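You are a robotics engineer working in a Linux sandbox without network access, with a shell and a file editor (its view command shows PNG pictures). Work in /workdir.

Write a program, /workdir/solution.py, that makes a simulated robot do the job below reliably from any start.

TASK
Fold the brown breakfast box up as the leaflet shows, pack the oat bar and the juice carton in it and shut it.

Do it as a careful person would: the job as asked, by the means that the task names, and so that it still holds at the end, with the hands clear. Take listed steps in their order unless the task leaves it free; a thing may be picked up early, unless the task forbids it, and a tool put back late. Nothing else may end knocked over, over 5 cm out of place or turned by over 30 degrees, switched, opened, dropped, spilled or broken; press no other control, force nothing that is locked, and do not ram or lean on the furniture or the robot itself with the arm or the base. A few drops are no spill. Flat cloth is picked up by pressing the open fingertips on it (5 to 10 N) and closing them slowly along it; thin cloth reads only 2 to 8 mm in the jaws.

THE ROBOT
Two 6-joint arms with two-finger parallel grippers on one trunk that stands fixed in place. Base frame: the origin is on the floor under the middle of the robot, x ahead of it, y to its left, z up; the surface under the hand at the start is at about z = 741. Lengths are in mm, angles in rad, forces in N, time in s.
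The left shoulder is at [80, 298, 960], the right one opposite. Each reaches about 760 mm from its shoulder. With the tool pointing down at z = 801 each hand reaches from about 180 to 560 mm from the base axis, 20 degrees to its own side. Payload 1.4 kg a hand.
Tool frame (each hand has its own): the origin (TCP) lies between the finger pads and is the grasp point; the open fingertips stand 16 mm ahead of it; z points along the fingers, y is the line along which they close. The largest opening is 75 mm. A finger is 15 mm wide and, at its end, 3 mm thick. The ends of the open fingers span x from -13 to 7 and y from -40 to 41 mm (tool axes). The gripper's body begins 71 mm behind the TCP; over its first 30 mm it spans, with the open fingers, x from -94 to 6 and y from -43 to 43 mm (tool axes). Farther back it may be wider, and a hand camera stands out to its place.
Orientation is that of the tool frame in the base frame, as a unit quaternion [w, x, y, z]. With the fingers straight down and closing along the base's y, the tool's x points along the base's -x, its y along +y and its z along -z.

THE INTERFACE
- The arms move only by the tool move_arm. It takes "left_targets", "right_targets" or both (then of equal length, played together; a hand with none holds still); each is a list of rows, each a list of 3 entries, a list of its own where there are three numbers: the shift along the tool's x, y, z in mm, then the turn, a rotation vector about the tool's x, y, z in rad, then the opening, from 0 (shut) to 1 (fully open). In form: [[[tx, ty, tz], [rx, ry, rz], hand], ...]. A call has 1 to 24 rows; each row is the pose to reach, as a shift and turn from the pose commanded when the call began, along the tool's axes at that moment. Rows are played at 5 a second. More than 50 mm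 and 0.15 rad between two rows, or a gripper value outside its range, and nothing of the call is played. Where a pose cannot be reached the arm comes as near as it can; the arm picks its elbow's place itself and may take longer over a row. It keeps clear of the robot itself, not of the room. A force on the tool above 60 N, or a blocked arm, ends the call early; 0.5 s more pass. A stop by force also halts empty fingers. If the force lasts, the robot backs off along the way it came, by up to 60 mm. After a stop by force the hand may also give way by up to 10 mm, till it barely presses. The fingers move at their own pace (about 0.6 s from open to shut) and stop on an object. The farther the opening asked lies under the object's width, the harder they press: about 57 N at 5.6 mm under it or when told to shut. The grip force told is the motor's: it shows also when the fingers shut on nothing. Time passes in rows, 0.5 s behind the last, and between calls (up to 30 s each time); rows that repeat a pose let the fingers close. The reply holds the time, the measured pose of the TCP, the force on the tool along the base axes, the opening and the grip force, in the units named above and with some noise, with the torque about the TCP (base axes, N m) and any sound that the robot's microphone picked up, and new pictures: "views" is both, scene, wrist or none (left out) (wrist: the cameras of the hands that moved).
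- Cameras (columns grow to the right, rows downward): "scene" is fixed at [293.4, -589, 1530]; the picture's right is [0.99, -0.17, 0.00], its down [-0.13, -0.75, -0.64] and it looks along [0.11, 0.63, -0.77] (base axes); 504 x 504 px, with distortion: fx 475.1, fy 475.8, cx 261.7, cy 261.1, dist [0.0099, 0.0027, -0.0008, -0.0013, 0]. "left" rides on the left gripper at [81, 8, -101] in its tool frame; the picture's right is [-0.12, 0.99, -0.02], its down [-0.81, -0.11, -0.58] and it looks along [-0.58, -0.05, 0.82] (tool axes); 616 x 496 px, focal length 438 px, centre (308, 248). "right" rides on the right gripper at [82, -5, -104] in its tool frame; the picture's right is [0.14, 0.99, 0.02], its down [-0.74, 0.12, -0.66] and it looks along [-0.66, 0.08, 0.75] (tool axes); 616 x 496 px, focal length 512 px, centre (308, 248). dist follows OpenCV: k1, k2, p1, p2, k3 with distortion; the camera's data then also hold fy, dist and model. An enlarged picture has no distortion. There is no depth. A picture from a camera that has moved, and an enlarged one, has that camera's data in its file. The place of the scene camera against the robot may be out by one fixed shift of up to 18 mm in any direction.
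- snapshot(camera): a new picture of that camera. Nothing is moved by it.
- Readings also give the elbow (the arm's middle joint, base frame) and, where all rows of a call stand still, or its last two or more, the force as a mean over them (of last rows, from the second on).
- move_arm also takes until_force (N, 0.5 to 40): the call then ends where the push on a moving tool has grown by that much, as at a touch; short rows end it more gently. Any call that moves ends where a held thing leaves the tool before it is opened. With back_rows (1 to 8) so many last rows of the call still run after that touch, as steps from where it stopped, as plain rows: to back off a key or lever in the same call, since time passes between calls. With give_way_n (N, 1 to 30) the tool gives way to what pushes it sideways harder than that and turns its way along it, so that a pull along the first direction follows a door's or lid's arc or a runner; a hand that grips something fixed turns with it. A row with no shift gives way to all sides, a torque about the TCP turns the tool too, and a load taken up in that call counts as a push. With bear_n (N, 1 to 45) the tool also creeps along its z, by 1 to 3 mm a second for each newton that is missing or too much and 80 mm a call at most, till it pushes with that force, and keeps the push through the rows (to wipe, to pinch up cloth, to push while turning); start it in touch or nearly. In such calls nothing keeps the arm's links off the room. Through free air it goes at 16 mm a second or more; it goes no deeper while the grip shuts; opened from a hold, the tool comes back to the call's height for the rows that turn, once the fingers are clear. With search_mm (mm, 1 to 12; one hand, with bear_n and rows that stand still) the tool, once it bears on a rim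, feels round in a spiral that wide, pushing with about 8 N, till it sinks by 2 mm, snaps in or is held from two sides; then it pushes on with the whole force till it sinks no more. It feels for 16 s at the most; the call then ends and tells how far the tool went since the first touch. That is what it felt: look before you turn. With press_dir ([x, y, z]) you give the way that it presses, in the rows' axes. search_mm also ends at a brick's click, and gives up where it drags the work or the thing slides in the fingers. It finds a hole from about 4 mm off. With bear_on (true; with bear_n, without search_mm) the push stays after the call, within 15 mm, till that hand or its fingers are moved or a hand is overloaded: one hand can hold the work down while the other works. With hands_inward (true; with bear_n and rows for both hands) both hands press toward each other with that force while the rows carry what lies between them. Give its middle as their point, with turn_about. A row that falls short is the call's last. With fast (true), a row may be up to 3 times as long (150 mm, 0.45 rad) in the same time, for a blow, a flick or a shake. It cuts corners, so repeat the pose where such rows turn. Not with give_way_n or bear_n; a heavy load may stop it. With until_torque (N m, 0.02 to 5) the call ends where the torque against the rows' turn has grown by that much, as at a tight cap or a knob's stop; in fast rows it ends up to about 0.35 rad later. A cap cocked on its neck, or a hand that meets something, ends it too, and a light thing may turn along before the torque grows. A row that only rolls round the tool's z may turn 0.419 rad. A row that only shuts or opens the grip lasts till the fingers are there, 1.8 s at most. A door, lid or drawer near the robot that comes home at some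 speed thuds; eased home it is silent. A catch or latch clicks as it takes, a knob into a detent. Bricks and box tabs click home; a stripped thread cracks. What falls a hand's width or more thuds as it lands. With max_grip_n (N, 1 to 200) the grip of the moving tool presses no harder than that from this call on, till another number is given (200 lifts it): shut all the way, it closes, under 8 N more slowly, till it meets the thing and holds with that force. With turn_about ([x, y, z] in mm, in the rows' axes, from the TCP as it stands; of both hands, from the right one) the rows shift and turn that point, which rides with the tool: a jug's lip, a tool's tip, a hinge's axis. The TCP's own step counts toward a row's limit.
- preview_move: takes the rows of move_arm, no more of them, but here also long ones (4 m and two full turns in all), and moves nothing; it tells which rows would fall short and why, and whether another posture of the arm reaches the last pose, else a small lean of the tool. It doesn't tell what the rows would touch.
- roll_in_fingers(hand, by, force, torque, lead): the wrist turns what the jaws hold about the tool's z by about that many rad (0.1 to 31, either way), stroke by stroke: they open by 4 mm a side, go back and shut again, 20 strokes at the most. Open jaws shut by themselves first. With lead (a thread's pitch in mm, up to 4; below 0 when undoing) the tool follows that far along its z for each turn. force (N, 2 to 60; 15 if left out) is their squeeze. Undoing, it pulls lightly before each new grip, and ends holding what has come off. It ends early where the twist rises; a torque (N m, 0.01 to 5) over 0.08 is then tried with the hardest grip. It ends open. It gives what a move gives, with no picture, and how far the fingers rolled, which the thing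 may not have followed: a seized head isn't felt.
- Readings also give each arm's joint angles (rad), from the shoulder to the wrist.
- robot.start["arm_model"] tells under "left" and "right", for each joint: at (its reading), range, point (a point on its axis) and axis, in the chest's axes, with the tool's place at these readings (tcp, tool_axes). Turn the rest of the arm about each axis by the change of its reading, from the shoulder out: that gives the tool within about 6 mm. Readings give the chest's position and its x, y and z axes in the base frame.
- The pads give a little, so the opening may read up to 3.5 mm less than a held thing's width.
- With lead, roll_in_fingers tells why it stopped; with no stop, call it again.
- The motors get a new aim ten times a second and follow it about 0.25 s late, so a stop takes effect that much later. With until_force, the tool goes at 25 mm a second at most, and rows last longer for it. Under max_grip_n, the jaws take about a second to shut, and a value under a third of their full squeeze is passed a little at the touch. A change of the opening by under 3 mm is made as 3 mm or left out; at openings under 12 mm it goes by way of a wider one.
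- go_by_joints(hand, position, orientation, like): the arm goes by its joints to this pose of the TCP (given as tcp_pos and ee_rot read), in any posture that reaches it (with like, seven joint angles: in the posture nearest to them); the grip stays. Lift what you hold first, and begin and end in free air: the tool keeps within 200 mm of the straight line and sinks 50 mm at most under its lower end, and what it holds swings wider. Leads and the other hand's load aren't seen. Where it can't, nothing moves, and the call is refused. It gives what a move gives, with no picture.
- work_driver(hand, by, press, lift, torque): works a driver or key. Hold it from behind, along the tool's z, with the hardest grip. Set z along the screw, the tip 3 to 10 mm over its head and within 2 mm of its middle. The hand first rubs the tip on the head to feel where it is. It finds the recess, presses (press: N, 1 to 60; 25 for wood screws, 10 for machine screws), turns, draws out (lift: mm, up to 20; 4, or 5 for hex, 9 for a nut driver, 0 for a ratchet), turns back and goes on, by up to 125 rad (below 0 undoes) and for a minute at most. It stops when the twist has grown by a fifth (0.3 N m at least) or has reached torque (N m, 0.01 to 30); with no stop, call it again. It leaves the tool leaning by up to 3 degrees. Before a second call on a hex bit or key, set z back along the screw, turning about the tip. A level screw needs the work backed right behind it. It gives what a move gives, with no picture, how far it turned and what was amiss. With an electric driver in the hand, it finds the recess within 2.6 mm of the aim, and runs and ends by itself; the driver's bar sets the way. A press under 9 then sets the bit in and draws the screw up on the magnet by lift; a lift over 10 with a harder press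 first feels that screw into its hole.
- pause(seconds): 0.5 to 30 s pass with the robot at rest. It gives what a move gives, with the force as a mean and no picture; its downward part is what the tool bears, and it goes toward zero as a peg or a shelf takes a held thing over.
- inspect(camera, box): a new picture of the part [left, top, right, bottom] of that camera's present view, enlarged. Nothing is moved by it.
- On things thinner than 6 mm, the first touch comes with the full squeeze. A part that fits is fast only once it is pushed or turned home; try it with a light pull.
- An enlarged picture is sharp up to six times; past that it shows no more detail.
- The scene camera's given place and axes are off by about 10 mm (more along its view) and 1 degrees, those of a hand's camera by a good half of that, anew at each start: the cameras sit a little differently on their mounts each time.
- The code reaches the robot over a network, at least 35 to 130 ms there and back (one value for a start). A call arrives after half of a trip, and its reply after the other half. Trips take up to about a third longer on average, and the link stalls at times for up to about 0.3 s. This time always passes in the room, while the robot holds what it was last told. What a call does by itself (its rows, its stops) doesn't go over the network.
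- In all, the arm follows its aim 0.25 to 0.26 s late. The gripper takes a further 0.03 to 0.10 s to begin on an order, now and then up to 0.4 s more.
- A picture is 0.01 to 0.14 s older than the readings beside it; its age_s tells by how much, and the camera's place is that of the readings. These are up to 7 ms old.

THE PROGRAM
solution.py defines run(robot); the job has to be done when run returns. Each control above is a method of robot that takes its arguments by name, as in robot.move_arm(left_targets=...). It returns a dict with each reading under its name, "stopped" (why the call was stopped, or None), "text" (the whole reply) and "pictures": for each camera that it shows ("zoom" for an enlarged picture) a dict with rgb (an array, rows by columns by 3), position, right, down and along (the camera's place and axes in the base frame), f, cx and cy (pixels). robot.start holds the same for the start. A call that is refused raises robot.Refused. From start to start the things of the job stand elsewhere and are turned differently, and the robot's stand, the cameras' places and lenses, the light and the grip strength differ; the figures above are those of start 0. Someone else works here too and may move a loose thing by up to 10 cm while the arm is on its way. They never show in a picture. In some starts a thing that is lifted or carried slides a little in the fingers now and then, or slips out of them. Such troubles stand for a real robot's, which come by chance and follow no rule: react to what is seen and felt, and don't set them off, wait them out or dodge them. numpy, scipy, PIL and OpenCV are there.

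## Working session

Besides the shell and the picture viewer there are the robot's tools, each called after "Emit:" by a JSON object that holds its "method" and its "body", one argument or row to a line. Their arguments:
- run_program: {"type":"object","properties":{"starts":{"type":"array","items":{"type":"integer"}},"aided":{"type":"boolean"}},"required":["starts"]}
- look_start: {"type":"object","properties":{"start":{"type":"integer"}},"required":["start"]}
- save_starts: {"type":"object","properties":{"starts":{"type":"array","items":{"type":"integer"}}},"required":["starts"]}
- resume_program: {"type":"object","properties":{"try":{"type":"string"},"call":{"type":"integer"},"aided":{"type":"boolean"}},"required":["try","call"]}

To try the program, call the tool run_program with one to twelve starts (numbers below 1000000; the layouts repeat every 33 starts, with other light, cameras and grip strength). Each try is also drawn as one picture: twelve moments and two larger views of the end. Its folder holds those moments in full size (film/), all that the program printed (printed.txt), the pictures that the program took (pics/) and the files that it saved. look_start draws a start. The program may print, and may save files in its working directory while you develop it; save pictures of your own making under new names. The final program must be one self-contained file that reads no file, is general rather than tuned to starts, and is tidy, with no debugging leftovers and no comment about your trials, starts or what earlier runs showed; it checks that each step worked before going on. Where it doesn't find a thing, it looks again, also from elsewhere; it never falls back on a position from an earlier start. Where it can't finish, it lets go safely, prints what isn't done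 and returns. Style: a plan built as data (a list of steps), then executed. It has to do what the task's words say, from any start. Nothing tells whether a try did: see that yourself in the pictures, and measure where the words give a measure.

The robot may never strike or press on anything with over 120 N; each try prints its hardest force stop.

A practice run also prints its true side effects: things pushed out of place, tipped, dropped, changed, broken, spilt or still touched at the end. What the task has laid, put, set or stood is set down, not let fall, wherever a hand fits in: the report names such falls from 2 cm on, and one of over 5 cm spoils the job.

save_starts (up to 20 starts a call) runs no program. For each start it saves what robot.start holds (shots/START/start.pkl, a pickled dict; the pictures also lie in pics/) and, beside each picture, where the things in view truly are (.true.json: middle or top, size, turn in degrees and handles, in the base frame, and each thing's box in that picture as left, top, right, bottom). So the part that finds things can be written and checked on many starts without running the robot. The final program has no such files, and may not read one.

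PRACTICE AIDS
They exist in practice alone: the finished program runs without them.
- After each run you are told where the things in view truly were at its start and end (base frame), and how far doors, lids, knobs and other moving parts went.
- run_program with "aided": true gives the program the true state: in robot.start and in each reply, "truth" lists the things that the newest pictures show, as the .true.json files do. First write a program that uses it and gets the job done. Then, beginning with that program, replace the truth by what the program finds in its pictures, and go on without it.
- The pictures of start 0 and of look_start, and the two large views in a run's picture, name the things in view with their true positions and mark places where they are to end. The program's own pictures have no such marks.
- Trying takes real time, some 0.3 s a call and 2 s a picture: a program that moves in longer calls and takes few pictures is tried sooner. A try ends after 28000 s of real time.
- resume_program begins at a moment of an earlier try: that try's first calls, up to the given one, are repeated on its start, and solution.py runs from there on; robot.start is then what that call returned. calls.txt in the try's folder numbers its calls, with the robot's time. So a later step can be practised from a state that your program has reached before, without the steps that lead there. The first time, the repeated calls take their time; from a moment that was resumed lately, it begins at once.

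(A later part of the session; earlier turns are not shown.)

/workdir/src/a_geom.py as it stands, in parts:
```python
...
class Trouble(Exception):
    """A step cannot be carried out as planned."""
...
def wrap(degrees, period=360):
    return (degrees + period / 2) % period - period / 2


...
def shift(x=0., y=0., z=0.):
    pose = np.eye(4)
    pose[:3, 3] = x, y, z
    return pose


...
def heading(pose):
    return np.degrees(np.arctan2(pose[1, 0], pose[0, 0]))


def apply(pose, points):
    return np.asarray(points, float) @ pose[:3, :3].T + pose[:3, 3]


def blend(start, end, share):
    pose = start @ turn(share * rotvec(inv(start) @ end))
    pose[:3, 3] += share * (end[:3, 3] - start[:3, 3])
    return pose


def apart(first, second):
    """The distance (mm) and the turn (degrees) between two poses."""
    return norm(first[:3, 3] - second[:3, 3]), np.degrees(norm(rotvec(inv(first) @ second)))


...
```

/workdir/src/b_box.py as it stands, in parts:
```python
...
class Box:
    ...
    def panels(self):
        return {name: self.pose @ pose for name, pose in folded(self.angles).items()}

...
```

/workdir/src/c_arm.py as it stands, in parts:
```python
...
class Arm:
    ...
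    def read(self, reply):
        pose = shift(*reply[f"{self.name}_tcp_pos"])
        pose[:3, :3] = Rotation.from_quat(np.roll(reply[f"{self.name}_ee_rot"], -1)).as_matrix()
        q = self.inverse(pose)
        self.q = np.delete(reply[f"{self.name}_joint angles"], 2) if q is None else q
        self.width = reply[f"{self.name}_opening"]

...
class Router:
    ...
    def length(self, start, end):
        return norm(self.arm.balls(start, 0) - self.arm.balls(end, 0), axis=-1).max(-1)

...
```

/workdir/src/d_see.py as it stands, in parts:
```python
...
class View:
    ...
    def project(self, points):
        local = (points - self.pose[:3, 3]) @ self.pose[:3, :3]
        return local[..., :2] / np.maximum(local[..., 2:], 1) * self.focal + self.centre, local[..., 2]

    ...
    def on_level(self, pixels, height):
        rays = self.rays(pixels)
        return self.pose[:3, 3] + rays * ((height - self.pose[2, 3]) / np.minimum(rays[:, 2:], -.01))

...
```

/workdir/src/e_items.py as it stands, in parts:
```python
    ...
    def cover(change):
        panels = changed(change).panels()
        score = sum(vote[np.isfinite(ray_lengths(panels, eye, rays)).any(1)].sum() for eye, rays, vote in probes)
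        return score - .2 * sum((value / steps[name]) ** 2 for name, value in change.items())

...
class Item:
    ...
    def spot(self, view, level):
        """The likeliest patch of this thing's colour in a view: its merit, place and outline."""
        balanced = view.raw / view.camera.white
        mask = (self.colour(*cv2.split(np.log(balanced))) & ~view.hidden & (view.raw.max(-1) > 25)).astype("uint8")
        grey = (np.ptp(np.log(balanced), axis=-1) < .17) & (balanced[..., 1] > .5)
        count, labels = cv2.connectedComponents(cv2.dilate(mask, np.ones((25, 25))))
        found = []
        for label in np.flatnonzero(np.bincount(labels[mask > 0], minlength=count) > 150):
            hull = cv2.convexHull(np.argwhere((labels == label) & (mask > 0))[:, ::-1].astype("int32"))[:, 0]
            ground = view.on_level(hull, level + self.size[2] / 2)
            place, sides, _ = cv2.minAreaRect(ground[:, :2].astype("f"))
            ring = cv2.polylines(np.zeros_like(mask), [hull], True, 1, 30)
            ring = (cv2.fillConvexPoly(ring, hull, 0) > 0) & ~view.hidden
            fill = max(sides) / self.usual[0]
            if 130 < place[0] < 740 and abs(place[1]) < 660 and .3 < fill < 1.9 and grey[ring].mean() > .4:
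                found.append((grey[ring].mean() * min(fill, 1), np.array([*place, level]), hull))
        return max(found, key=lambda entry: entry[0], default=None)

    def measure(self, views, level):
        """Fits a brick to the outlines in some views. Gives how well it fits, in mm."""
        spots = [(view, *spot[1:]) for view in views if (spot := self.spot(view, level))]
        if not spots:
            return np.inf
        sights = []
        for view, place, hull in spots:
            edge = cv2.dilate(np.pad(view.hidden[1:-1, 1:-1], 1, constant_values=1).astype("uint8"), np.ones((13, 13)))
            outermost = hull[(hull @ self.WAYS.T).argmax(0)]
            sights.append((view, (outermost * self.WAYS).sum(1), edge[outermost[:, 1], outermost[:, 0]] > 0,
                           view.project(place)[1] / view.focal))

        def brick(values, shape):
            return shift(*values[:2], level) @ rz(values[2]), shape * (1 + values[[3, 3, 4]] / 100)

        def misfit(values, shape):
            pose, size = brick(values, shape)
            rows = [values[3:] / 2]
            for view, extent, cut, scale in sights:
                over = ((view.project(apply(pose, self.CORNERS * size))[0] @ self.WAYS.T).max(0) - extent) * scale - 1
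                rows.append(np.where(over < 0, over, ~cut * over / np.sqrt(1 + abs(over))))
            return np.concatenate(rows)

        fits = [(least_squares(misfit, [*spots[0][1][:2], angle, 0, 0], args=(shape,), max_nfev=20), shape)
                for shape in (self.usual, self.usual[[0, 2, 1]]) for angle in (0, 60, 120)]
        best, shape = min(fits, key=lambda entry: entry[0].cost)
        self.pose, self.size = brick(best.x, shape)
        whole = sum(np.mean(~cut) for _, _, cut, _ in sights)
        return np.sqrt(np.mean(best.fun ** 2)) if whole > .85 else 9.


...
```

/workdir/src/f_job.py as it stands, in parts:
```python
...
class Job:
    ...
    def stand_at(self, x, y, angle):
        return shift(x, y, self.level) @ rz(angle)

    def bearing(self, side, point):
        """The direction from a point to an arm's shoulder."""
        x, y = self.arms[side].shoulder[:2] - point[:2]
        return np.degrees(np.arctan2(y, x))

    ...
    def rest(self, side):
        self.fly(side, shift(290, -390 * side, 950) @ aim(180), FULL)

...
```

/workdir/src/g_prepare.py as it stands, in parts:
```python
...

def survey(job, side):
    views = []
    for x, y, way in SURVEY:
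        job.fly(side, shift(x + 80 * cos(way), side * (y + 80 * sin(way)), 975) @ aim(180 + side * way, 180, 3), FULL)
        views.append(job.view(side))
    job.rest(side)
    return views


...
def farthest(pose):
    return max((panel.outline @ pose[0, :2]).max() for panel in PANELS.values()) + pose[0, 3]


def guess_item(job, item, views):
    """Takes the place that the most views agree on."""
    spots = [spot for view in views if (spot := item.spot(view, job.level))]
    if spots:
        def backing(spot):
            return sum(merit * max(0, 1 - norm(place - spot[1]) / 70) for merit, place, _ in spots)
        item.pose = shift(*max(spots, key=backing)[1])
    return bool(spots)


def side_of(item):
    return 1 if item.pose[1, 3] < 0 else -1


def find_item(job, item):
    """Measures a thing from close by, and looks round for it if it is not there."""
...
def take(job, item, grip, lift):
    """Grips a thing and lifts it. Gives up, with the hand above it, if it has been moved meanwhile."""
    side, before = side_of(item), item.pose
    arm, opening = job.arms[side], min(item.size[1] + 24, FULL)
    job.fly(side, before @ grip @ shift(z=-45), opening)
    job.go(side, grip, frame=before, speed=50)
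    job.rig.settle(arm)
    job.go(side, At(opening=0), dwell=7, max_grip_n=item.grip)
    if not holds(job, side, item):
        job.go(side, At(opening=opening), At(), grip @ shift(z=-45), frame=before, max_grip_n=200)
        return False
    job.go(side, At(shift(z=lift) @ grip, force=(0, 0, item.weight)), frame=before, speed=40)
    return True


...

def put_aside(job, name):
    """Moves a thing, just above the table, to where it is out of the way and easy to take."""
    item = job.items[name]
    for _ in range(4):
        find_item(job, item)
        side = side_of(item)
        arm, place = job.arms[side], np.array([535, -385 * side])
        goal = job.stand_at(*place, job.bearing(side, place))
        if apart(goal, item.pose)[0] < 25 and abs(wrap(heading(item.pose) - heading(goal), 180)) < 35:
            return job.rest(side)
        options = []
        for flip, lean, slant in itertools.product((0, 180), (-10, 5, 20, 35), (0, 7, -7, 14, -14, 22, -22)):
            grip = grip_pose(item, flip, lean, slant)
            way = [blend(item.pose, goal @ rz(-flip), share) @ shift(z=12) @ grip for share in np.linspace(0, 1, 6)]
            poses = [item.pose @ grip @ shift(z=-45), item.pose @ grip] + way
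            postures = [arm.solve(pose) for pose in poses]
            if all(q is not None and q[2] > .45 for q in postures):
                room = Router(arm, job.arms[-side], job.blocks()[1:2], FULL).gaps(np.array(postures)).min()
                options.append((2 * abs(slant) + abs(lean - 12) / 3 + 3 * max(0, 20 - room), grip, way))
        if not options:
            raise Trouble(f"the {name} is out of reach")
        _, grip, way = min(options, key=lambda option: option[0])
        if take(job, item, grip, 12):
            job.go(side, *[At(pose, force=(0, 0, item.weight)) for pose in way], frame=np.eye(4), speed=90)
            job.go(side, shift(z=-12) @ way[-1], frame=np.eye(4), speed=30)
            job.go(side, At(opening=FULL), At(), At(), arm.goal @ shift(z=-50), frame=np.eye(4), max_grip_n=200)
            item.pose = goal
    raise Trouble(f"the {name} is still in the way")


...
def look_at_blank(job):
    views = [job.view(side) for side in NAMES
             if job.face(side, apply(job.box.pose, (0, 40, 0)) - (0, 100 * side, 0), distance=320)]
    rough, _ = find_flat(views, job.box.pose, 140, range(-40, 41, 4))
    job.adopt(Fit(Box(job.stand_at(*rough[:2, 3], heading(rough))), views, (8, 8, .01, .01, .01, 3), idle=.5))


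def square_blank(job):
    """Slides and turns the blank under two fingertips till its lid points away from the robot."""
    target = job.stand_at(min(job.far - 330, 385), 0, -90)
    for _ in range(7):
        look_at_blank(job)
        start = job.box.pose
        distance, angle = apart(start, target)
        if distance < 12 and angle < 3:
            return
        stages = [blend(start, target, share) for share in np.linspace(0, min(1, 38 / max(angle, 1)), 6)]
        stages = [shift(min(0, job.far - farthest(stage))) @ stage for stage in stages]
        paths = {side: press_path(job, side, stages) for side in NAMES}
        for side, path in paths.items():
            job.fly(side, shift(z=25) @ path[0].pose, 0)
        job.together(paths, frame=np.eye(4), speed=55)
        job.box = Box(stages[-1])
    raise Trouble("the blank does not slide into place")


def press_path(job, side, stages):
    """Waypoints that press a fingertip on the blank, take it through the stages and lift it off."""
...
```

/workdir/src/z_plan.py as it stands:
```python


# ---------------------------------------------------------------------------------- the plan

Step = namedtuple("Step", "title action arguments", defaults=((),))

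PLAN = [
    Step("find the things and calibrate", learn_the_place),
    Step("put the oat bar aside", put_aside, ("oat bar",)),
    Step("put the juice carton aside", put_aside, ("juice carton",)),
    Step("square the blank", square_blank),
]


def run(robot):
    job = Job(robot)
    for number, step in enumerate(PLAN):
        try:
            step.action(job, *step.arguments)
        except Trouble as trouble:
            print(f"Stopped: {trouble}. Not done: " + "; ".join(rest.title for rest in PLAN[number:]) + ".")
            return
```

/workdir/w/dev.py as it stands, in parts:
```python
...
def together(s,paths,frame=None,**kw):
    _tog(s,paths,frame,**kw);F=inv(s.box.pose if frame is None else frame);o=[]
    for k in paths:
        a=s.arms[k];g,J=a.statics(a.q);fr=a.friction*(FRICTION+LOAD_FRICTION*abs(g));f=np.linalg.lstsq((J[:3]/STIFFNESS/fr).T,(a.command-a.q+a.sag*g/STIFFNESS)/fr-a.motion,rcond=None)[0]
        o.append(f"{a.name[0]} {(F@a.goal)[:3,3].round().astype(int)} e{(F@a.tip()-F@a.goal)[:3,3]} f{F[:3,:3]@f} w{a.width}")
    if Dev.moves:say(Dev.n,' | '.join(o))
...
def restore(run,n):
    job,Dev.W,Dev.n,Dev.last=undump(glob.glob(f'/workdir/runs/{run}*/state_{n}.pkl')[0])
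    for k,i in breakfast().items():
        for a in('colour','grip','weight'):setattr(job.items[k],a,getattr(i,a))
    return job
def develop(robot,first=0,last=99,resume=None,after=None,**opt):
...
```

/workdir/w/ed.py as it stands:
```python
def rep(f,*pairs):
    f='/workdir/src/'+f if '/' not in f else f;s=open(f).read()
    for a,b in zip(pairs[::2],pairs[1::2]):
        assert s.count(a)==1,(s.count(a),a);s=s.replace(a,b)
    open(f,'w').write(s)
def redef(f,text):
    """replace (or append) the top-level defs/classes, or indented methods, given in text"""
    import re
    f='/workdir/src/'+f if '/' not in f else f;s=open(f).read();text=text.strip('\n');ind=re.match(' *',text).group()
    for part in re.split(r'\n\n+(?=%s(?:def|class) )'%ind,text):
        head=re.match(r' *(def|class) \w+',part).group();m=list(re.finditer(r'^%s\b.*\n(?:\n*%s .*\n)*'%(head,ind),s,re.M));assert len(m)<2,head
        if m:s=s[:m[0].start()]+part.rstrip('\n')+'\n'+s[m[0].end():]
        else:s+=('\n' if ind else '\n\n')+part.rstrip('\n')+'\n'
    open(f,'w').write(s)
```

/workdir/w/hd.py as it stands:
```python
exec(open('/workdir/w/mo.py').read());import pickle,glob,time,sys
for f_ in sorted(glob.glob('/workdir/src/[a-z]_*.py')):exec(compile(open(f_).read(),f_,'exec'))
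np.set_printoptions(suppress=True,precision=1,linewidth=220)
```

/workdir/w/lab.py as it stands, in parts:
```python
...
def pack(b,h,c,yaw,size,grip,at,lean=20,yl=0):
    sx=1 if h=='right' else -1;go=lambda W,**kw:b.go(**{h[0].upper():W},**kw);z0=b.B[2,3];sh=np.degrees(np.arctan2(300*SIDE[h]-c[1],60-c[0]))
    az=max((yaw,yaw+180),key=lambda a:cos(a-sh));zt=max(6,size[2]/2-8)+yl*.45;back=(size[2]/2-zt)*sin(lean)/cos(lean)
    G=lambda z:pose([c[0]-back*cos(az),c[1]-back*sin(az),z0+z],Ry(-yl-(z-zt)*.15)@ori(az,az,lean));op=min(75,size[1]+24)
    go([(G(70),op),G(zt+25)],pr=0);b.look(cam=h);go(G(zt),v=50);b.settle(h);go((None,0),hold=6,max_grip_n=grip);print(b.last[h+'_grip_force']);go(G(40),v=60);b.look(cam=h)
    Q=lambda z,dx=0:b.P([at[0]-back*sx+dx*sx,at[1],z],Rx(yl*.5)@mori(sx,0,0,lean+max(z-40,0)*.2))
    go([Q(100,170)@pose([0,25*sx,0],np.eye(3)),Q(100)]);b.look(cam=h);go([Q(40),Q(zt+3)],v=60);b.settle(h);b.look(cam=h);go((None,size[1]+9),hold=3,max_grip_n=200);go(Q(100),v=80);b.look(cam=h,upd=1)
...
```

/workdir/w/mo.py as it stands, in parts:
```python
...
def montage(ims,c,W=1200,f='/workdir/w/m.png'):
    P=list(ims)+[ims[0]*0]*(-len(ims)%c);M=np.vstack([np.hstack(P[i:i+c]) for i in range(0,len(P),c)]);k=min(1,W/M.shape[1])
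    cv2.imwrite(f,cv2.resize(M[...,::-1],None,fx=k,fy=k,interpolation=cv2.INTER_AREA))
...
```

View /workdir/w/m.png

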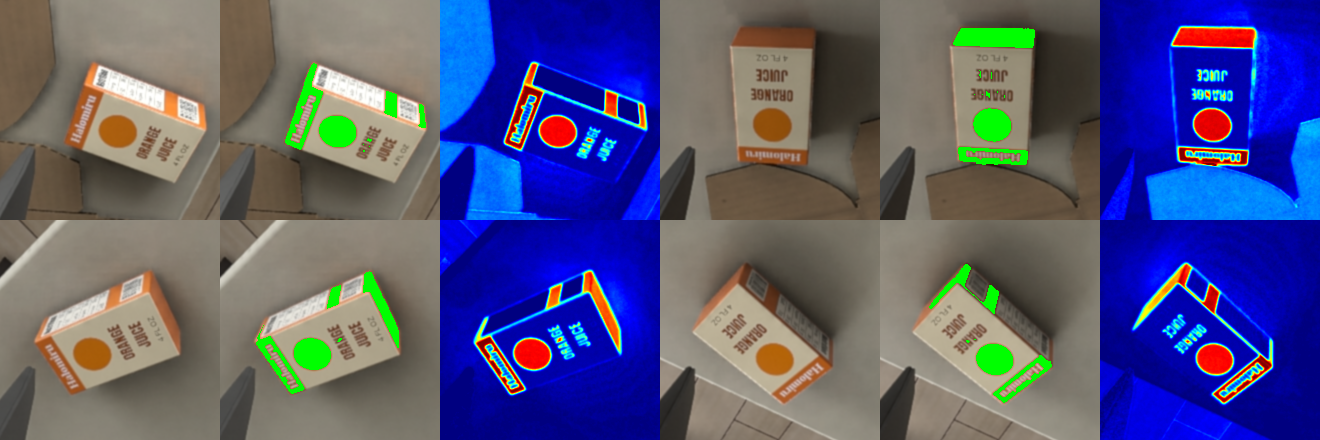

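```bash
cd /workdir && cat > /tmp/e.py <<'E'
exec(open('/workdir/w/ed.py').read())
rep('e_items.py','np.ones((25, 25))','np.ones((45, 45))',
'''        spots = [(view, *spot[1:]) for view in views if (spot := self.spot(view, level))]
        if not spots:
            return np.inf
        sights = []
        for view, place, hull in spots:
            edge = cv2.dilate(np.pad(view.hidden[1:-1, 1:-1], 1, constant_values=1).astype("uint8"), np.ones((13, 13)))
            outermost = hull[(hull @ self.WAYS.T).argmax(0)]
            sights.append((view, (outermost * self.WAYS).sum(1), edge[outermost[:, 1], outermost[:, 0]] > 0,
                           view.project(place)[1] / view.focal))
''','''        spots = [(view, *spot[1:]) for view in views if (spot := self.spot(view, level))]
        if not spots:
            return np.inf
        outlines = [self.outline(*spot) for spot in spots]
''',
'''            pose, size = brick(values, shape)
            rows = [values[3:] / 2]
            for view, extent, cut, scale in sights:
                over = ((view.project(apply(pose, self.CORNERS * size))[0] @ self.WAYS.T).max(0) - extent) * scale - 1
                rows.append(np.where(over < 0, over, ~cut * over / np.sqrt(1 + abs(over))))
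            return np.concatenate(rows)
''','''            odd = values[3:] / 2 + (values[3:] / 8) ** 5
            return np.concatenate([odd] + [self.overhang(*brick(values, shape), *outline) for outline in outlines])
''','in sights)','in outlines)',
'''    def measure(self''','''    def outline(self, view, place, hull):
        """How far a patch reaches each way, where it may be cut off, and the size of its pixels."""
        edge = cv2.dilate(np.pad(view.hidden[1:-1, 1:-1], 1, constant_values=1).astype("uint8"), np.ones((13, 13)))
        outermost = hull[(hull @ self.WAYS.T).argmax(0)]
        cut = edge[outermost[:, 1], outermost[:, 0]] > 0
        return view, (outermost * self.WAYS).sum(1), cut, view.project(place)[1] / view.focal

    def overhang(self, pose, size, view, extent, cut, scale):
        over = ((view.project(apply(pose, self.CORNERS * size))[0] @ self.WAYS.T).max(0) - extent) * scale - 1
        return np.where(over < 0, over, ~cut * over / np.sqrt(1 + abs(over)))

    def still_there(self, view):
        spot = self.spot(view, self.pose[2, 3])
        return bool(spot) and self.overhang(self.pose, self.size, *self.outline(view, *spot[1:])).min() > -7

    def measure(self''')
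rep('g_prepare.py','''    job.go(side, grip, frame=before, speed=50)
''','''    if not item.still_there(job.view(side)):
        return False
    job.go(side, grip, frame=before, speed=50)
''',
'''    item = job.items[name]
    for _ in range(4):
        find_item(job, item)
        side = side_of(item)
        arm, place = job.arms[side], np.array([535, -385 * side])
        goal = job.stand_at(*place, job.bearing(side, place))
        if apart(goal, item.pose)[0] < 25 and abs(wrap(heading(item.pose) - heading(goal), 180)) < 35:
            return job.rest(side)
''','''    item = job.items[name]
    if item.pose is not None and is_aside(job, item):
        return
    for _ in range(6):
        find_item(job, item)
        side = side_of(item)
        arm, goal = job.arms[side], place_aside(job, side)
        if is_aside(job, item):
            return job.rest(side)
''','def put_aside','''def place_aside(job, side):
    """The best place beside the box that its card does not cover."""
    card = np.vstack([apply(pose, RIM_POINT[RIM_PANEL == number])
                      for number, pose in enumerate(job.box.panels().values())])
    places = [job.stand_at(x, y * side, job.bearing(side, (x, y * side))) for x, y in ASIDE]
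    return max(places, key=lambda place: min((abs(apply(inv(place), card)[:, :2]) - (60, 26)).max(1).min(), 20))


def is_aside(job, item):
    place = place_aside(job, side_of(item))
    return apart(place, item.pose)[0] < 25 and abs(wrap(heading(item.pose) - heading(place), 180)) < 25


def put_aside''','(-10, 5, 20, 35)','(-10, 5, 15, 22, 28, 35)',
'''

def survey(''','''
# For the right hand: where a thing may wait, the best place first.
ASIDE = [(585, -335), (500, -370), (400, -370)]


def survey(''',
'''        item.pose = shift(*max(spots, key=backing)[1])''','''        item.pose = shift(*max(spots, key=backing)[1]) @ rz(90)''')
E
python /tmp/e.py; python - <<'E'
import re
s=open('/workdir/src/g_prepare.py').read();print(s[:900])
E
cat solution.py; timeout 500 python w/dry.py 2>&1 | tail -30
```

```text
# ------------------------------------------------------------------------------ getting ready

# For the right hand: where its camera stands and which way it looks.
SURVEY = [(350, -220, -85), (250, -350, -10), (230, -150, 15), (300, -300, 80)]
# For the right hand: the offset of the point looked at, swing, way of the lean, lean, distance.
TOUR = [(90, 0, 90, 35, 40, 290), (90, 0, 60, 70, 20, 340), (90, 0, 90, 0, 50, 290), (0, 0, 80, 0, 30, 320),
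        (0, -110, 60, -70, 50, 280), (60, 0, 90, -70, 50, 280), (0, -60, 0, -30, 10, 330), (60, 0, -90, -70, 20, 300),
        (60, 0, -90, 0, 0, 320), (90, 0, -90, 0, 40, 290), (0, -110, -90, 35, 50, 280), (0, -110, -30, 70, 50, 330),
        (0, 40, -90, 70, 55, 280)]

# For the right hand: where a thing may wait, the best place first.
ASIDE = [(585, -335), (500, -370), (400, -370)]


def survey(job, side):
    views = []
    for x, y, way 
exec(open('/workdir/w/dev.py').read())
def run(robot):develop(robot,verbose=1)
  gap 84 r [] joint:0.12
  gap 86 r [] joint:0.12
box [400.2  60.3 739.2] -130 far 710
[ 1.9  2.9 -0.2  0.1  0.3 -0.1 -1.6 -1.2 -1.5  0.3 -0.2  1.4 -1.6 -3.7  0.4 -0.7  1.1 -4.8  0.2 -0.1  1.1  0.2  0.4] [0.1 0.1 0.1 0.1 0.1 0.1] [ 0.   0.2 -0.2 -0.2 -0.1  0. ]
[ 2.8 -1.9  0.2 -0.1 -0.3  0.1 -1.9 -0.5 -0.5  0.3 -0.8  0.  -1.1  3.1 -0.5 -0.6  1.1  0.8  0.  -0.1 -0.5 -0.  -0.1] [0.1 0.1 0.1 0.1 0.1 0.1] [ 0.   0.5 -0.3 -0.2 -0.1  0. ]
== 86: 1 put the oat bar aside
   i 91 oat bar 0.4 [399.5 383.5] 90 [112.7  38.6  18.2] 
  gap 95 l ['take:106'] table:7f2@1.0
  gap 96 l ['take:108'] table:7f2@0.1 oat:-2f10@0.1
  gap 97 l ['take:112'] oat:-2f7@0.2
  gap 98 l ['put_aside:157'] oat:1f2@0.2
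  gap 99 l ['put_aside:158'] table:7f2@1.0
  gap 100 l ['put_aside:159'] table:7f2@0.1
   i 105 oat bar 0.4 [500.  369.9] 9 [114.4  39.2  18.1] 
== 106: 2 put the juice carton aside
   i 111 juice carton 0.3 [ 403.5 -350.5] 90 [83.5 48.6 31.1] 
  gap 114 r ['take:106'] table:7f2@1.0
  gap 115 r ['take:108'] table:7f2@0.1 jui:-4f23@0.1
  gap 116 r ['take:112'] jui:-3f18@0.2
  gap 117 r ['put_aside:157'] jui:-2f10@0.0
  gap 118 r ['put_aside:158'] table:7f2@1.0
  gap 119 r ['put_aside:159'] table:7f2@0.1
   i 123 juice carton 0.3 [ 585.  -335.1] -4 [84.7 49.3 31.1] 
== 124: 3 square the blank
   # 128 0.89/422 moved [-0.4 -0.1 -0. ] 0.0 
  gap 131 r ['square_blank:189'] table:3f2@0.2 rbe:2f2@0.9 row:-0f2@0.2 rwt:-0f2@0.6 riw:4f2@0.6
  gap 131 l ['square_blank:189'] table:2f2@0.2 f:-0f2@0.4 fw:-0f2@0.7 low:-1f2@0.2
   # 136 0.84/291 moved [ 0.1 -0.2  0. ] 0.0 
== 136: end
done 24s
```

```bash
cd /workdir && cat > /tmp/e.py <<'E'
exec(open('/workdir/w/ed.py').read())
rep('g_prepare.py','''    if item.pose is not None and is_aside(job, item):
        return
''','',' @ rz(90)','')
redef('g_prepare.py','''
def place_aside(job, side):
    """The best place beside the blank that it does not sweep over on its way to lying square."""
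    card = np.vstack([apply(stage, RIM_POINT) for stage in squaring(job, np.linspace(0, 1, 12))])
    places = [job.stand_at(x, y * side, job.bearing(side, (x, y * side))) for x, y in ASIDE]
    return max(places, key=lambda place: min((abs(apply(inv(place), card)[:, :2]) - (60, 26)).max(1).min(), 15))


def square_blank(job):
    """Slides and turns the blank under two fingertips till its lid points away from the robot."""
    for _ in range(8):
        look_at_blank(job)
        distance, angle = apart(*squaring(job, (0, 1)))
        if distance < 12 and angle < 3:
            return
        stages = squaring(job, np.linspace(0, min(1, 38 / max(angle, 1)), 6))
        paths = {side: press_path(job, side, stages) for side in NAMES}
        for side, path in paths.items():
            job.fly(side, shift(z=25) @ path[0].pose, 0)
        job.together(paths, frame=np.eye(4), speed=55)
        job.box = Box(stages[-1])
    raise Trouble("the blank does not slide into place")
''')
rep('g_prepare.py','def square_blank','''def squaring(job, shares):
    """Poses of the blank on its way to lying square before the robot, clear of the leaflet's stand."""
    stages = [blend(job.box.pose, job.stand_at(min(job.far - 330, 385), 0, -90), share) for share in shares]
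    limit = max(job.far, farthest(job.box.pose))
    return [shift(min(0, limit - farthest(stage))) @ stage for stage in stages]


def square_blank''','(400, -370)]','(400, -370), (520, -440), (400, -480)]')
rep('z_plan.py','''    Step("square the blank", square_blank),
''','''    Step("square the blank", square_blank),
    Step("lay the oat bar ready", put_aside, ("oat bar",)),
    Step("lay the juice carton ready", put_aside, ("juice carton",)),
''')
E
python /tmp/e.py; cat > solution.py <<'E'
exec(open('/workdir/w/dev.py').read())
def run(robot):develop(robot,verbose=0,moves=0)
E
timeout 500 python w/dry.py 2>&1 | tail -3
```

```text
   i 157 juice carton 0.4 [ 585.1 -335.1] -4 [85.9 50.  31.5] 
== 158: end
done 28s
```

Emit:
{"method": "run_program", "body": {
  "starts": [1,7],
  "aided": true
}}

```text
start 1: the program ran to its end; ended at 322 s after 144 calls; force stops 0; side effects: none; picture: runs/068_start1/film.png
truly, at the start (base frame, mm): brown breakfast box middle [406.0, 180.0, 744.0], turned -158.0 degrees; oat bar middle [510.0, 419.0, 751.0], turned -18.0 degrees; brown breakfast box inside top [408.0, 176.0, 746.0], turned -158.0 degrees; juice carton middle [273.0, -47.0, 758.0], turned -89.0 degrees; brown breakfast box right lid wing middle [367.0, -53.0, 744.0], turned to 0.0 degrees (shut 90.0, open 0.0); brown breakfast box right front ear middle [244.0, 222.0, 744.0], turned to -0.0 degrees (shut 90.0, open 0.0); brown breakfast box tuck flap middle [517.0, -95.0, 744.0], turned to -0.0 degrees (shut 90.0, open 0.0); brown breakfast box front wall middle [369.0, 273.0, 744.0], turned to 0.0 degrees (shut 90.0, open 0.0); brown breakfast box lid middle [481.0, -6.0, 744.0], turned to 0.0 degrees (shut 90.0, open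 0.0)
truly, at the end (base frame, mm): brown breakfast box middle [406.0, 180.0, 744.0], turned -158.0 degrees; oat bar middle [516.0, 441.0, 751.0], turned 17.0 degrees; brown breakfast box inside top [408.0, 176.0, 746.0], turned -158.0 degrees; juice carton middle [273.0, -47.0, 758.0], turned -89.0 degrees; brown breakfast box right back ear middle [318.0, 37.0, 744.0], turned to 0.0 degrees (shut 90.0, open 0.0); brown breakfast box right lid wing middle [367.0, -53.0, 744.0], turned to 0.0 degrees (shut 90.0, open 0.0); brown breakfast box right inner wall middle [204.0, 99.0, 744.0], turned to -0.0 degrees (shut 90.0, open 0.0); brown breakfast box right wall top middle [239.0, 112.0, 744.0], turned to -0.0 degrees (shut 90.0, open 0.0); brown breakfast box right outer wall middle [274.0, 127.0, 744.0], turned to -0.0 degrees (shut 90.0, open 0.0); brown breakfast box lid middle [481.0, -6.0, 744.0], turned to 0.0 degrees (shut 90.0, open 0.0); brown breakfast box back wall middle [444.0, 86.0, 744.0], turned to -0.0 degrees (shut 90.0, open 0.0); brown breakfast box front wall middle [369.0, 273.0, 744.0], turned to 0.0 degrees (shut 90.0, open 0.0); brown breakfast box tuck flap middle [517.0, -95.0, 744.0], turned to -0.0 degrees (shut 90.0, open 0.0); brown breakfast box left front ear middle [494.0, 323.0, 744.0], turned to -0.0 degrees (shut 90.0, open 0.0); brown breakfast box left lid wing middle [596.0, 39.0, 744.0], turned to 0.0 degrees (shut 90.0, open 0.0); brown breakfast box left back ear middle [569.0, 138.0, 744.0], turned to 0.0 degrees (shut 90.0, open 0.0)
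truly, parts that move: brown breakfast box right lid wing turns from 90 (shut) to 0 (open) degrees: 0 at the start, 0 to 0 on the way, 0 at the end; brown breakfast box right front ear turns from 90 (shut) to 0 (open) degrees: -0 at the start, -0 to -0 on the way, -0 at the end; brown breakfast box tuck flap turns from 90 (shut) to 0 (open) degrees: -0 at the start, -0 to -0 on the way, -0 at the end; brown breakfast box front wall turns from 90 (shut) to 0 (open) degrees: 0 at the start, 0 to 0 on the way, 0 at the end; brown breakfast box lid turns from 90 (shut) to 0 (open) degrees: 0 at the start, 0 to 0 on the way, 0 at the end; brown breakfast box left front ear turns from 90 (shut) to 0 (open) degrees: -0 at the start, -0 to -0 on the way, -0 at the end; brown breakfast box right outer wall turns from 90 (shut) to 0 (open) degrees: -0 at the start, -0 to -0 on the way, -0 at the end; brown breakfast box right wall top turns from 90 (shut) to 0 (open) degrees: -0 at the start, -0 to -0 on the way, -0 at the end
TROUBLE 144 the juice carton is still in the way ['put_aside:158']

start 7: the program ran to its end; ended at 399 s after 177 calls; force stops 0; side effects: none; picture: runs/068_start7/film.png
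truly, at the start (base frame, mm): brown breakfast box middle [358.0, 55.0, 732.0], turned -47.0 degrees; oat bar middle [328.0, 465.0, 740.0], turned 43.0 degrees; brown breakfast box inside top [361.0, 58.0, 734.0], turned -47.0 degrees; brown breakfast box front wall middle [284.0, -13.0, 732.0], turned to 0.0 degrees (shut 90.0, open 0.0); brown breakfast box right front ear middle [376.0, -112.0, 732.0], turned to -0.0 degrees (shut 90.0, open 0.0); brown breakfast box right outer wall middle [455.0, -50.0, 732.0], turned to 0.0 degrees (shut 90.0, open 0.0); brown breakfast box right wall top middle [481.0, -78.0, 732.0], turned to 0.0 degrees (shut 90.0, open 0.0); brown breakfast box right inner wall middle [506.0, -105.0, 732.0], turned to 0.0 degrees (shut 90.0, open 0.0); brown breakfast box left front ear middle [194.0, 87.0, 732.0], turned to -0.0 degrees (shut 90.0, open 0.0); brown breakfast box back wall middle [433.0, 124.0, 732.0], turned to -0.0 degrees (shut 90.0, open 0.0); brown breakfast box right back ear middle [523.0, 23.0, 732.0], turned to 0.0 degrees (shut 90.0, open 0.0); brown breakfast box left outer wall middle [261.0, 160.0, 732.0], turned to 0.0 degrees (shut 90.0, open 0.0); brown breakfast box left wall top middle [236.0, 188.0, 732.0], turned to 0.0 degrees (shut 90.0, open 0.0); brown breakfast box left back ear middle [340.0, 222.0, 732.0], turned to 0.0 degrees (shut 90.0, open 0.0); brown breakfast box left inner wall middle [211.0, 216.0, 732.0], turned to 0.0 degrees (shut 90.0, open 0.0); brown breakfast box left lid wing middle [423.0, 282.0, 732.0], turned to 0.0 degrees (shut 90.0, open 0.0)
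truly, at the end (base frame, mm): brown breakfast box middle [337.0, -4.0, 732.0], turned -88.0 degrees; oat bar middle [571.0, 332.0, 740.0], turned 3.0 degrees; juice carton middle [574.0, -337.0, 746.0], turned 86.0 degrees; brown breakfast box right inner wall middle [346.0, -222.0, 732.0], turned to 0.0 degrees (shut 90.0, open 0.0); brown breakfast box left inner wall middle [328.0, 214.0, 732.0], turned to 0.0 degrees (shut 90.0, open 0.0); brown breakfast box right wall top middle [345.0, -185.0, 732.0], turned to -0.0 degrees (shut 90.0, open 0.0); brown breakfast box left wall top middle [329.0, 177.0, 732.0], turned to -0.0 degrees (shut 90.0, open 0.0); brown breakfast box right front ear middle [243.0, -143.0, 732.0], turned to 0.0 degrees (shut 90.0, open 0.0); brown breakfast box right outer wall middle [343.0, -147.0, 732.0], turned to 0.0 degrees (shut 90.0, open 0.0); brown breakfast box left outer wall middle [331.0, 139.0, 732.0], turned to 0.0 degrees (shut 90.0, open 0.0); brown breakfast box left front ear middle [232.0, 127.0, 732.0], turned to 0.0 degrees (shut 90.0, open 0.0); brown breakfast box left back ear middle [431.0, 135.0, 732.0], turned to 0.1 degrees (shut 90.0, open 0.0); brown breakfast box right back ear middle [442.0, -135.0, 732.0], turned to 0.0 degrees (shut 90.0, open 0.0); brown breakfast box left lid wing middle [533.0, 128.0, 732.0], turned to 0.0 degrees (shut 90.0, open 0.0); brown breakfast box right lid wing middle [544.0, -118.0, 732.0], turned to 0.0 degrees (shut 90.0, open 0.0); brown breakfast box front wall middle [236.0, -8.0, 732.0], turned to 0.0 degrees (shut 90.0, open 0.0)
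truly, parts that move: brown breakfast box front wall turns from 90 (shut) to 0 (open) degrees: 0 at the start, 0 to 0 on the way, 0 at the end; brown breakfast box right front ear turns from 90 (shut) to 0 (open) degrees: -0 at the start, -0 to -0 on the way, 0 at the end; brown breakfast box right outer wall turns from 90 (shut) to 0 (open) degrees: 0 at the start, 0 to 0 on the way, 0 at the end; brown breakfast box right wall top turns from 90 (shut) to 0 (open) degrees: 0 at the start, 0 to 0.1 on the way, -0 at the end; brown breakfast box right inner wall turns from 90 (shut) to 0 (open) degrees: 0 at the start, 0 to 0 on the way, 0 at the end; brown breakfast box left front ear turns from 90 (shut) to 0 (open) degrees: -0 at the start, -0 to -0 on the way, 0 at the end; brown breakfast box back wall turns from 90 (shut) to 0 (open) degrees: -0 at the start, -0 to -0 on the way, -0 at the end; brown breakfast box right back ear turns from 90 (shut) to 0 (open) degrees: 0 at the start, 0 to 0 on the way, 0 at the end
done 320s
```

```bash
cd /workdir; for f in runs/068*/log.txt; do grep -v '^\[' $f | cut -c1-170; done
```

```text
== 0: 0 find the things and calibrate
box [408.5 179.  745.9] -158 far 671
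== 82: 1 put the oat bar aside
   i 86 oat bar 0.7 [512.5 417.7] -18 [104.6  35.8  17.4] ERR [ 0.9 -0.4  0.2] -1 true size [106.0, 37.0, 17.0]
   i 100 oat bar 0.7 [518.9 439.2] 17 [104.3  35.7  17.4] ERR [ 1.4 -1.   0.2] -0 true size [106.0, 37.0, 17.0]
== 101: 2 put the juice carton aside
   i 107 juice carton 1.5 [275.5 -46.6] 1 [76.3 44.4 29.5] ERR [-0.3  1.8 -0.7] 0 true size [45.0, 76.0, 31.0]
   i 114 juice carton 1.4 [275.8 -46.3] 1 [76.5 44.5 29.7] ERR [ 0.1  2.1 -0.6] 0 true size [45.0, 76.0, 31.0]
   i 121 juice carton 1.4 [276.1 -46.2] 1 [76.7 44.6 29.6] ERR [ 0.4  2.2 -0.7] 0 true size [45.0, 76.0, 31.0]
   i 128 juice carton 1.4 [276.  -46.3] 1 [76.6 44.6 29.6] ERR [ 0.3  2.1 -0.7] 0 true size [45.0, 76.0, 31.0]
   i 135 juice carton 1.4 [276.  -46.5] 1 [76.5 44.5 29.6] ERR [ 0.3  1.9 -0.7] 0 true size [45.0, 76.0, 31.0]
   i 142 juice carton 1.4 [275.9 -46.3] 1 [76.6 44.6 29.7] ERR [ 0.2  2.1 -0.6] 0 true size [45.0, 76.0, 31.0]
TROUBLE 144 the juice carton is still in the way ['put_aside:158']
== 0: 0 find the things and calibrate
box [367.3  57.5 732.6] -47 far 670
== 79: 1 put the oat bar aside
   i 83 oat bar 0.6 [335.4 466.7] 43 [105.7  36.2  17.7] ERR [-0.1 -0.6 -0.7] -0 true size [107.0, 37.0, 18.0]
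   i 98 oat bar 0.6 [399.4 367.9] 12 [105.4  36.1  17.8] ERR [ 0.5 -0.7 -0.6] 0 true size [107.0, 37.0, 18.0]
== 99: 2 put the juice carton aside
   i 104 juice carton 2.2 [ 461.9 -326.1] 127 [76.3 44.4 29.4] ERR [-0.7 -1.  -0.8] -1 true size [45.0, 77.0, 31.0]
   i 118 juice carton 2.3 [ 581.9 -334.7] -4 [75.  43.6 29.4] ERR [-2.8 -1.1 -0.8] -0 true size [45.0, 77.0, 31.0]
== 119: 3 square the blank
   # 123 0.99/509 moved [-0.1 -0.5  0. ] -0.0 ERR [-0.1 -0.5  0. ] -0.0
   # 131 0.99/581 moved [12.6 22.3  0. ] 17.9 ERR [ 0.7 -0.7  0. ] -0.1
   # 138 0.99/485 moved [ 3.4 19.2  0. ] 10.6 ERR [ 0.9 -0.9  0. ] -0.0
   # 145 0.99/483 moved [ 2.9 10.2  0. ] 5.6 ERR [ 0.2 -0.7  0. ] 0.0
   # 152 0.99/422 moved [2.3 5.7 0. ] 2.6 ERR [ 0.6 -0.7  0. ] -0.2
== 152: 4 lay the oat bar ready
   i 157 oat bar 0.6 [399.  367.9] 12 [105.6  36.1  17.7] ERR [ 0.2 -0.7 -0.6] 0 true size [107.0, 37.0, 18.0]
   i 171 oat bar 0.5 [579.9 335. ] 3 [105.4  36.1  18. ] ERR [ 0.9 -0.3 -0.5] 0 true size [107.0, 37.0, 18.0]
== 172: 5 lay the juice carton ready
   i 176 juice carton 2.0 [ 582.1 -336. ] -6 [75.2 43.8 29.3] ERR [-2.6 -2.3 -0.8] -2 true size [45.0, 77.0, 31.0]
== 177: end
done 320s
```

```bash
cd /workdir && cat > /tmp/a.py <<'E'
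exec(open('/workdir/w/dev.py').read())
job=restore('068_start1',101);w=job.cameras[1].white;print(w)
ims=[]
for f in sorted(glob.glob('/workdir/runs/068_start1/pics/*right.png'))[-1:]+sorted(glob.glob('/workdir/runs/068_start7/pics/*right.png'))[-2:]:
    raw=cv2.GaussianBlur(cv2.imread(f)[...,::-1].astype('f'),(0,0),.7)+1
    if 'start7' in f:w=restore('068_start7',99).cameras[1].white
    r,g,b=cv2.split(np.log(raw/w));im=raw.clip(0,255).astype('uint8')
    m=(r-b>.7)&(r-g>.3)&(r>-1);o=im.copy();o[m]=(0,255,0)
    ims+=[o]
montage(ims,3,1320)
E
python /tmp/a.py
```

```text
[150.7 146.3 133.4]
```

View /workdir/w/m.png

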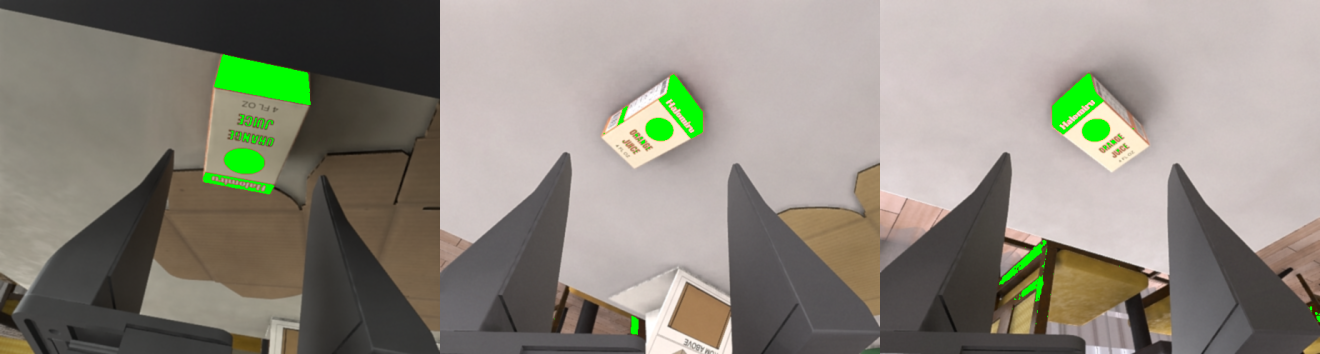

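```bash
cd /workdir && cat > src/e_items.py <<'E'


class Item:
    """A thing to pack. Its pose is on the table under its middle, with x along its length."""

    CORNERS = np.array(list(itertools.product((-.5, .5), (-.5, .5), (0, 1))))
    WAYS = np.c_[cos(np.arange(0, 360, 10)), sin(np.arange(0, 360, 10))]

    def __init__(self, name, size, weight, grip, colour):
        self.name, self.weight, self.grip, self.colour = name, weight, grip, colour
        self.usual = self.size = np.array(size, float)
        self.pose = None

    def block(self):
        return Block(self.pose @ shift(z=self.size[2] / 2), self.size / 2)

    def mask(self, view):
        tones = np.log(view.raw / view.camera.white)
        return (self.colour(*cv2.split(tones)) & ~view.hidden & (view.raw.max(-1) > 25)).astype("uint8")

    def spot(self, view, level):
        """The likeliest patch of this thing's colour on the table: its merit, place and outline."""
        mask, balanced = self.mask(view), view.raw / view.camera.white
        grey = (np.ptp(np.log(balanced), axis=-1) < .17) & (balanced[..., 1] > .4)
        count, labels = cv2.connectedComponents(cv2.dilate(mask, np.ones((45, 45))))
        found = []
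        for label in np.flatnonzero(np.bincount(labels[mask > 0], minlength=count) > 150):
            hull = cv2.convexHull(np.argwhere((labels == label) & (mask > 0))[:, ::-1].astype("int32"))[:, 0]
            ground = view.on_level(hull, level + self.size[2] / 2)
            place, sides, _ = cv2.minAreaRect(ground[:, :2].astype("f"))
            ring = cv2.polylines(np.zeros_like(mask), [hull], True, 1, 30)
            ring = (cv2.fillConvexPoly(ring, hull, 0) > 0) & ~view.hidden
            fill = max(sides) / self.usual[0]
            if 130 < place[0] < 740 and abs(place[1]) < 660 and .3 < fill < 1.9 and grey[ring].mean() > .3:
                found.append((grey[ring].mean() * min(fill, 1), np.array([*place, level]), hull))
        return max(found, key=lambda entry: entry[0], default=None)

    def measure(self, views, level):
        """Fits a brick to the outlines in some views. Gives how well it fits, in mm."""
        spots = [(view, *spot[1:]) for view in views if (spot := self.spot(view, level))]
        if not spots:
            return np.inf
        sights = []
        for view, place, hull in spots:
            edge = cv2.dilate(np.pad(view.hidden[1:-1, 1:-1], 1, constant_values=1).astype("uint8"), np.ones((13, 13)))
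            outermost = hull[(hull @ self.WAYS.T).argmax(0)]
            sights.append((view, (outermost * self.WAYS).sum(1), edge[outermost[:, 1], outermost[:, 0]] > 0,
                           view.project(place)[1] / view.focal))

        def brick(values, shape):
            return shift(*values[:2], level) @ rz(values[2]), shape * (1 + values[[3, 3, 4]] / 100)

        def misfit(values, shape):
            pose, size = brick(values, shape)
            rows = [values[3:] / 2 + (values[3:] / 8) ** 5]
            for view, extent, cut, scale in sights:
                over = ((view.project(apply(pose, self.CORNERS * size))[0] @ self.WAYS.T).max(0) - extent) * scale - .5
                rows.append(np.where(over < 0, over, ~cut * over / (1 + abs(over)) ** .7))
            return np.concatenate(rows)

        fits = [(least_squares(misfit, [*spots[0][1][:2], angle, 0, 0], args=(shape,), max_nfev=30), shape)
                for shape in (self.usual, self.usual[[0, 2, 1]]) for angle in (0, 45, 90, 135)]
        best, shape = min(fits, key=lambda entry: entry[0].cost)
        self.pose, self.size = brick(best.x, shape)
        whole = sum(np.mean(~cut) for _, _, cut, _ in sights)
        return np.sqrt(np.mean(best.fun ** 2)) if whole > .85 else 9.

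    def seen_at(self, pose, view, slack):
        """Whether a view shows this thing's colour at a pose, and next to none just beside it."""
        def count(margin):
            corners = view.project(apply(pose, self.CORNERS * (self.size + (2 * margin, 2 * margin, 2))))[0]
            hull = cv2.convexHull(corners.clip(-5000, 5000).astype("int32"))
            area = cv2.fillConvexPoly(np.zeros_like(mask), hull, 1) & ~view.hidden
            return (mask & area).sum(), area.sum()

        mask = self.mask(view)
        (within, area), (near, _), (around, _) = count(0), count(slack), count(slack + 20)
        return within > .08 * area + 50 and near > .96 * around


def breakfast():
    return {"oat bar": Item("oat bar", (111, 38, 18), .4, 6, lambda r, g, b: (g - r > .17) & (g - b > .08)),
            "juice carton": Item("juice carton", (82.5, 48, 31), 1.3, 10,
                                 lambda r, g, b: (r - b > .7) & (r - g > .3) & (r > -1))}
E
cat > /tmp/e.py <<'E'
exec(open('/workdir/w/ed.py').read())
rep('g_prepare.py','item.still_there(job.view(side))','item.seen_at(before, job.view(side), 6)',
'np.linspace(0, min(1, 38 / max(angle, 1)), 6)','np.linspace(0, min(1.7, 45 / max(angle, 1), 190 / distance), 6)',
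'job.box = Box(stages[-1])','job.box = Box(stages[3])  # the blank follows the fingers only about half the way')
E
python /tmp/e.py
```

```text
(no output)
```

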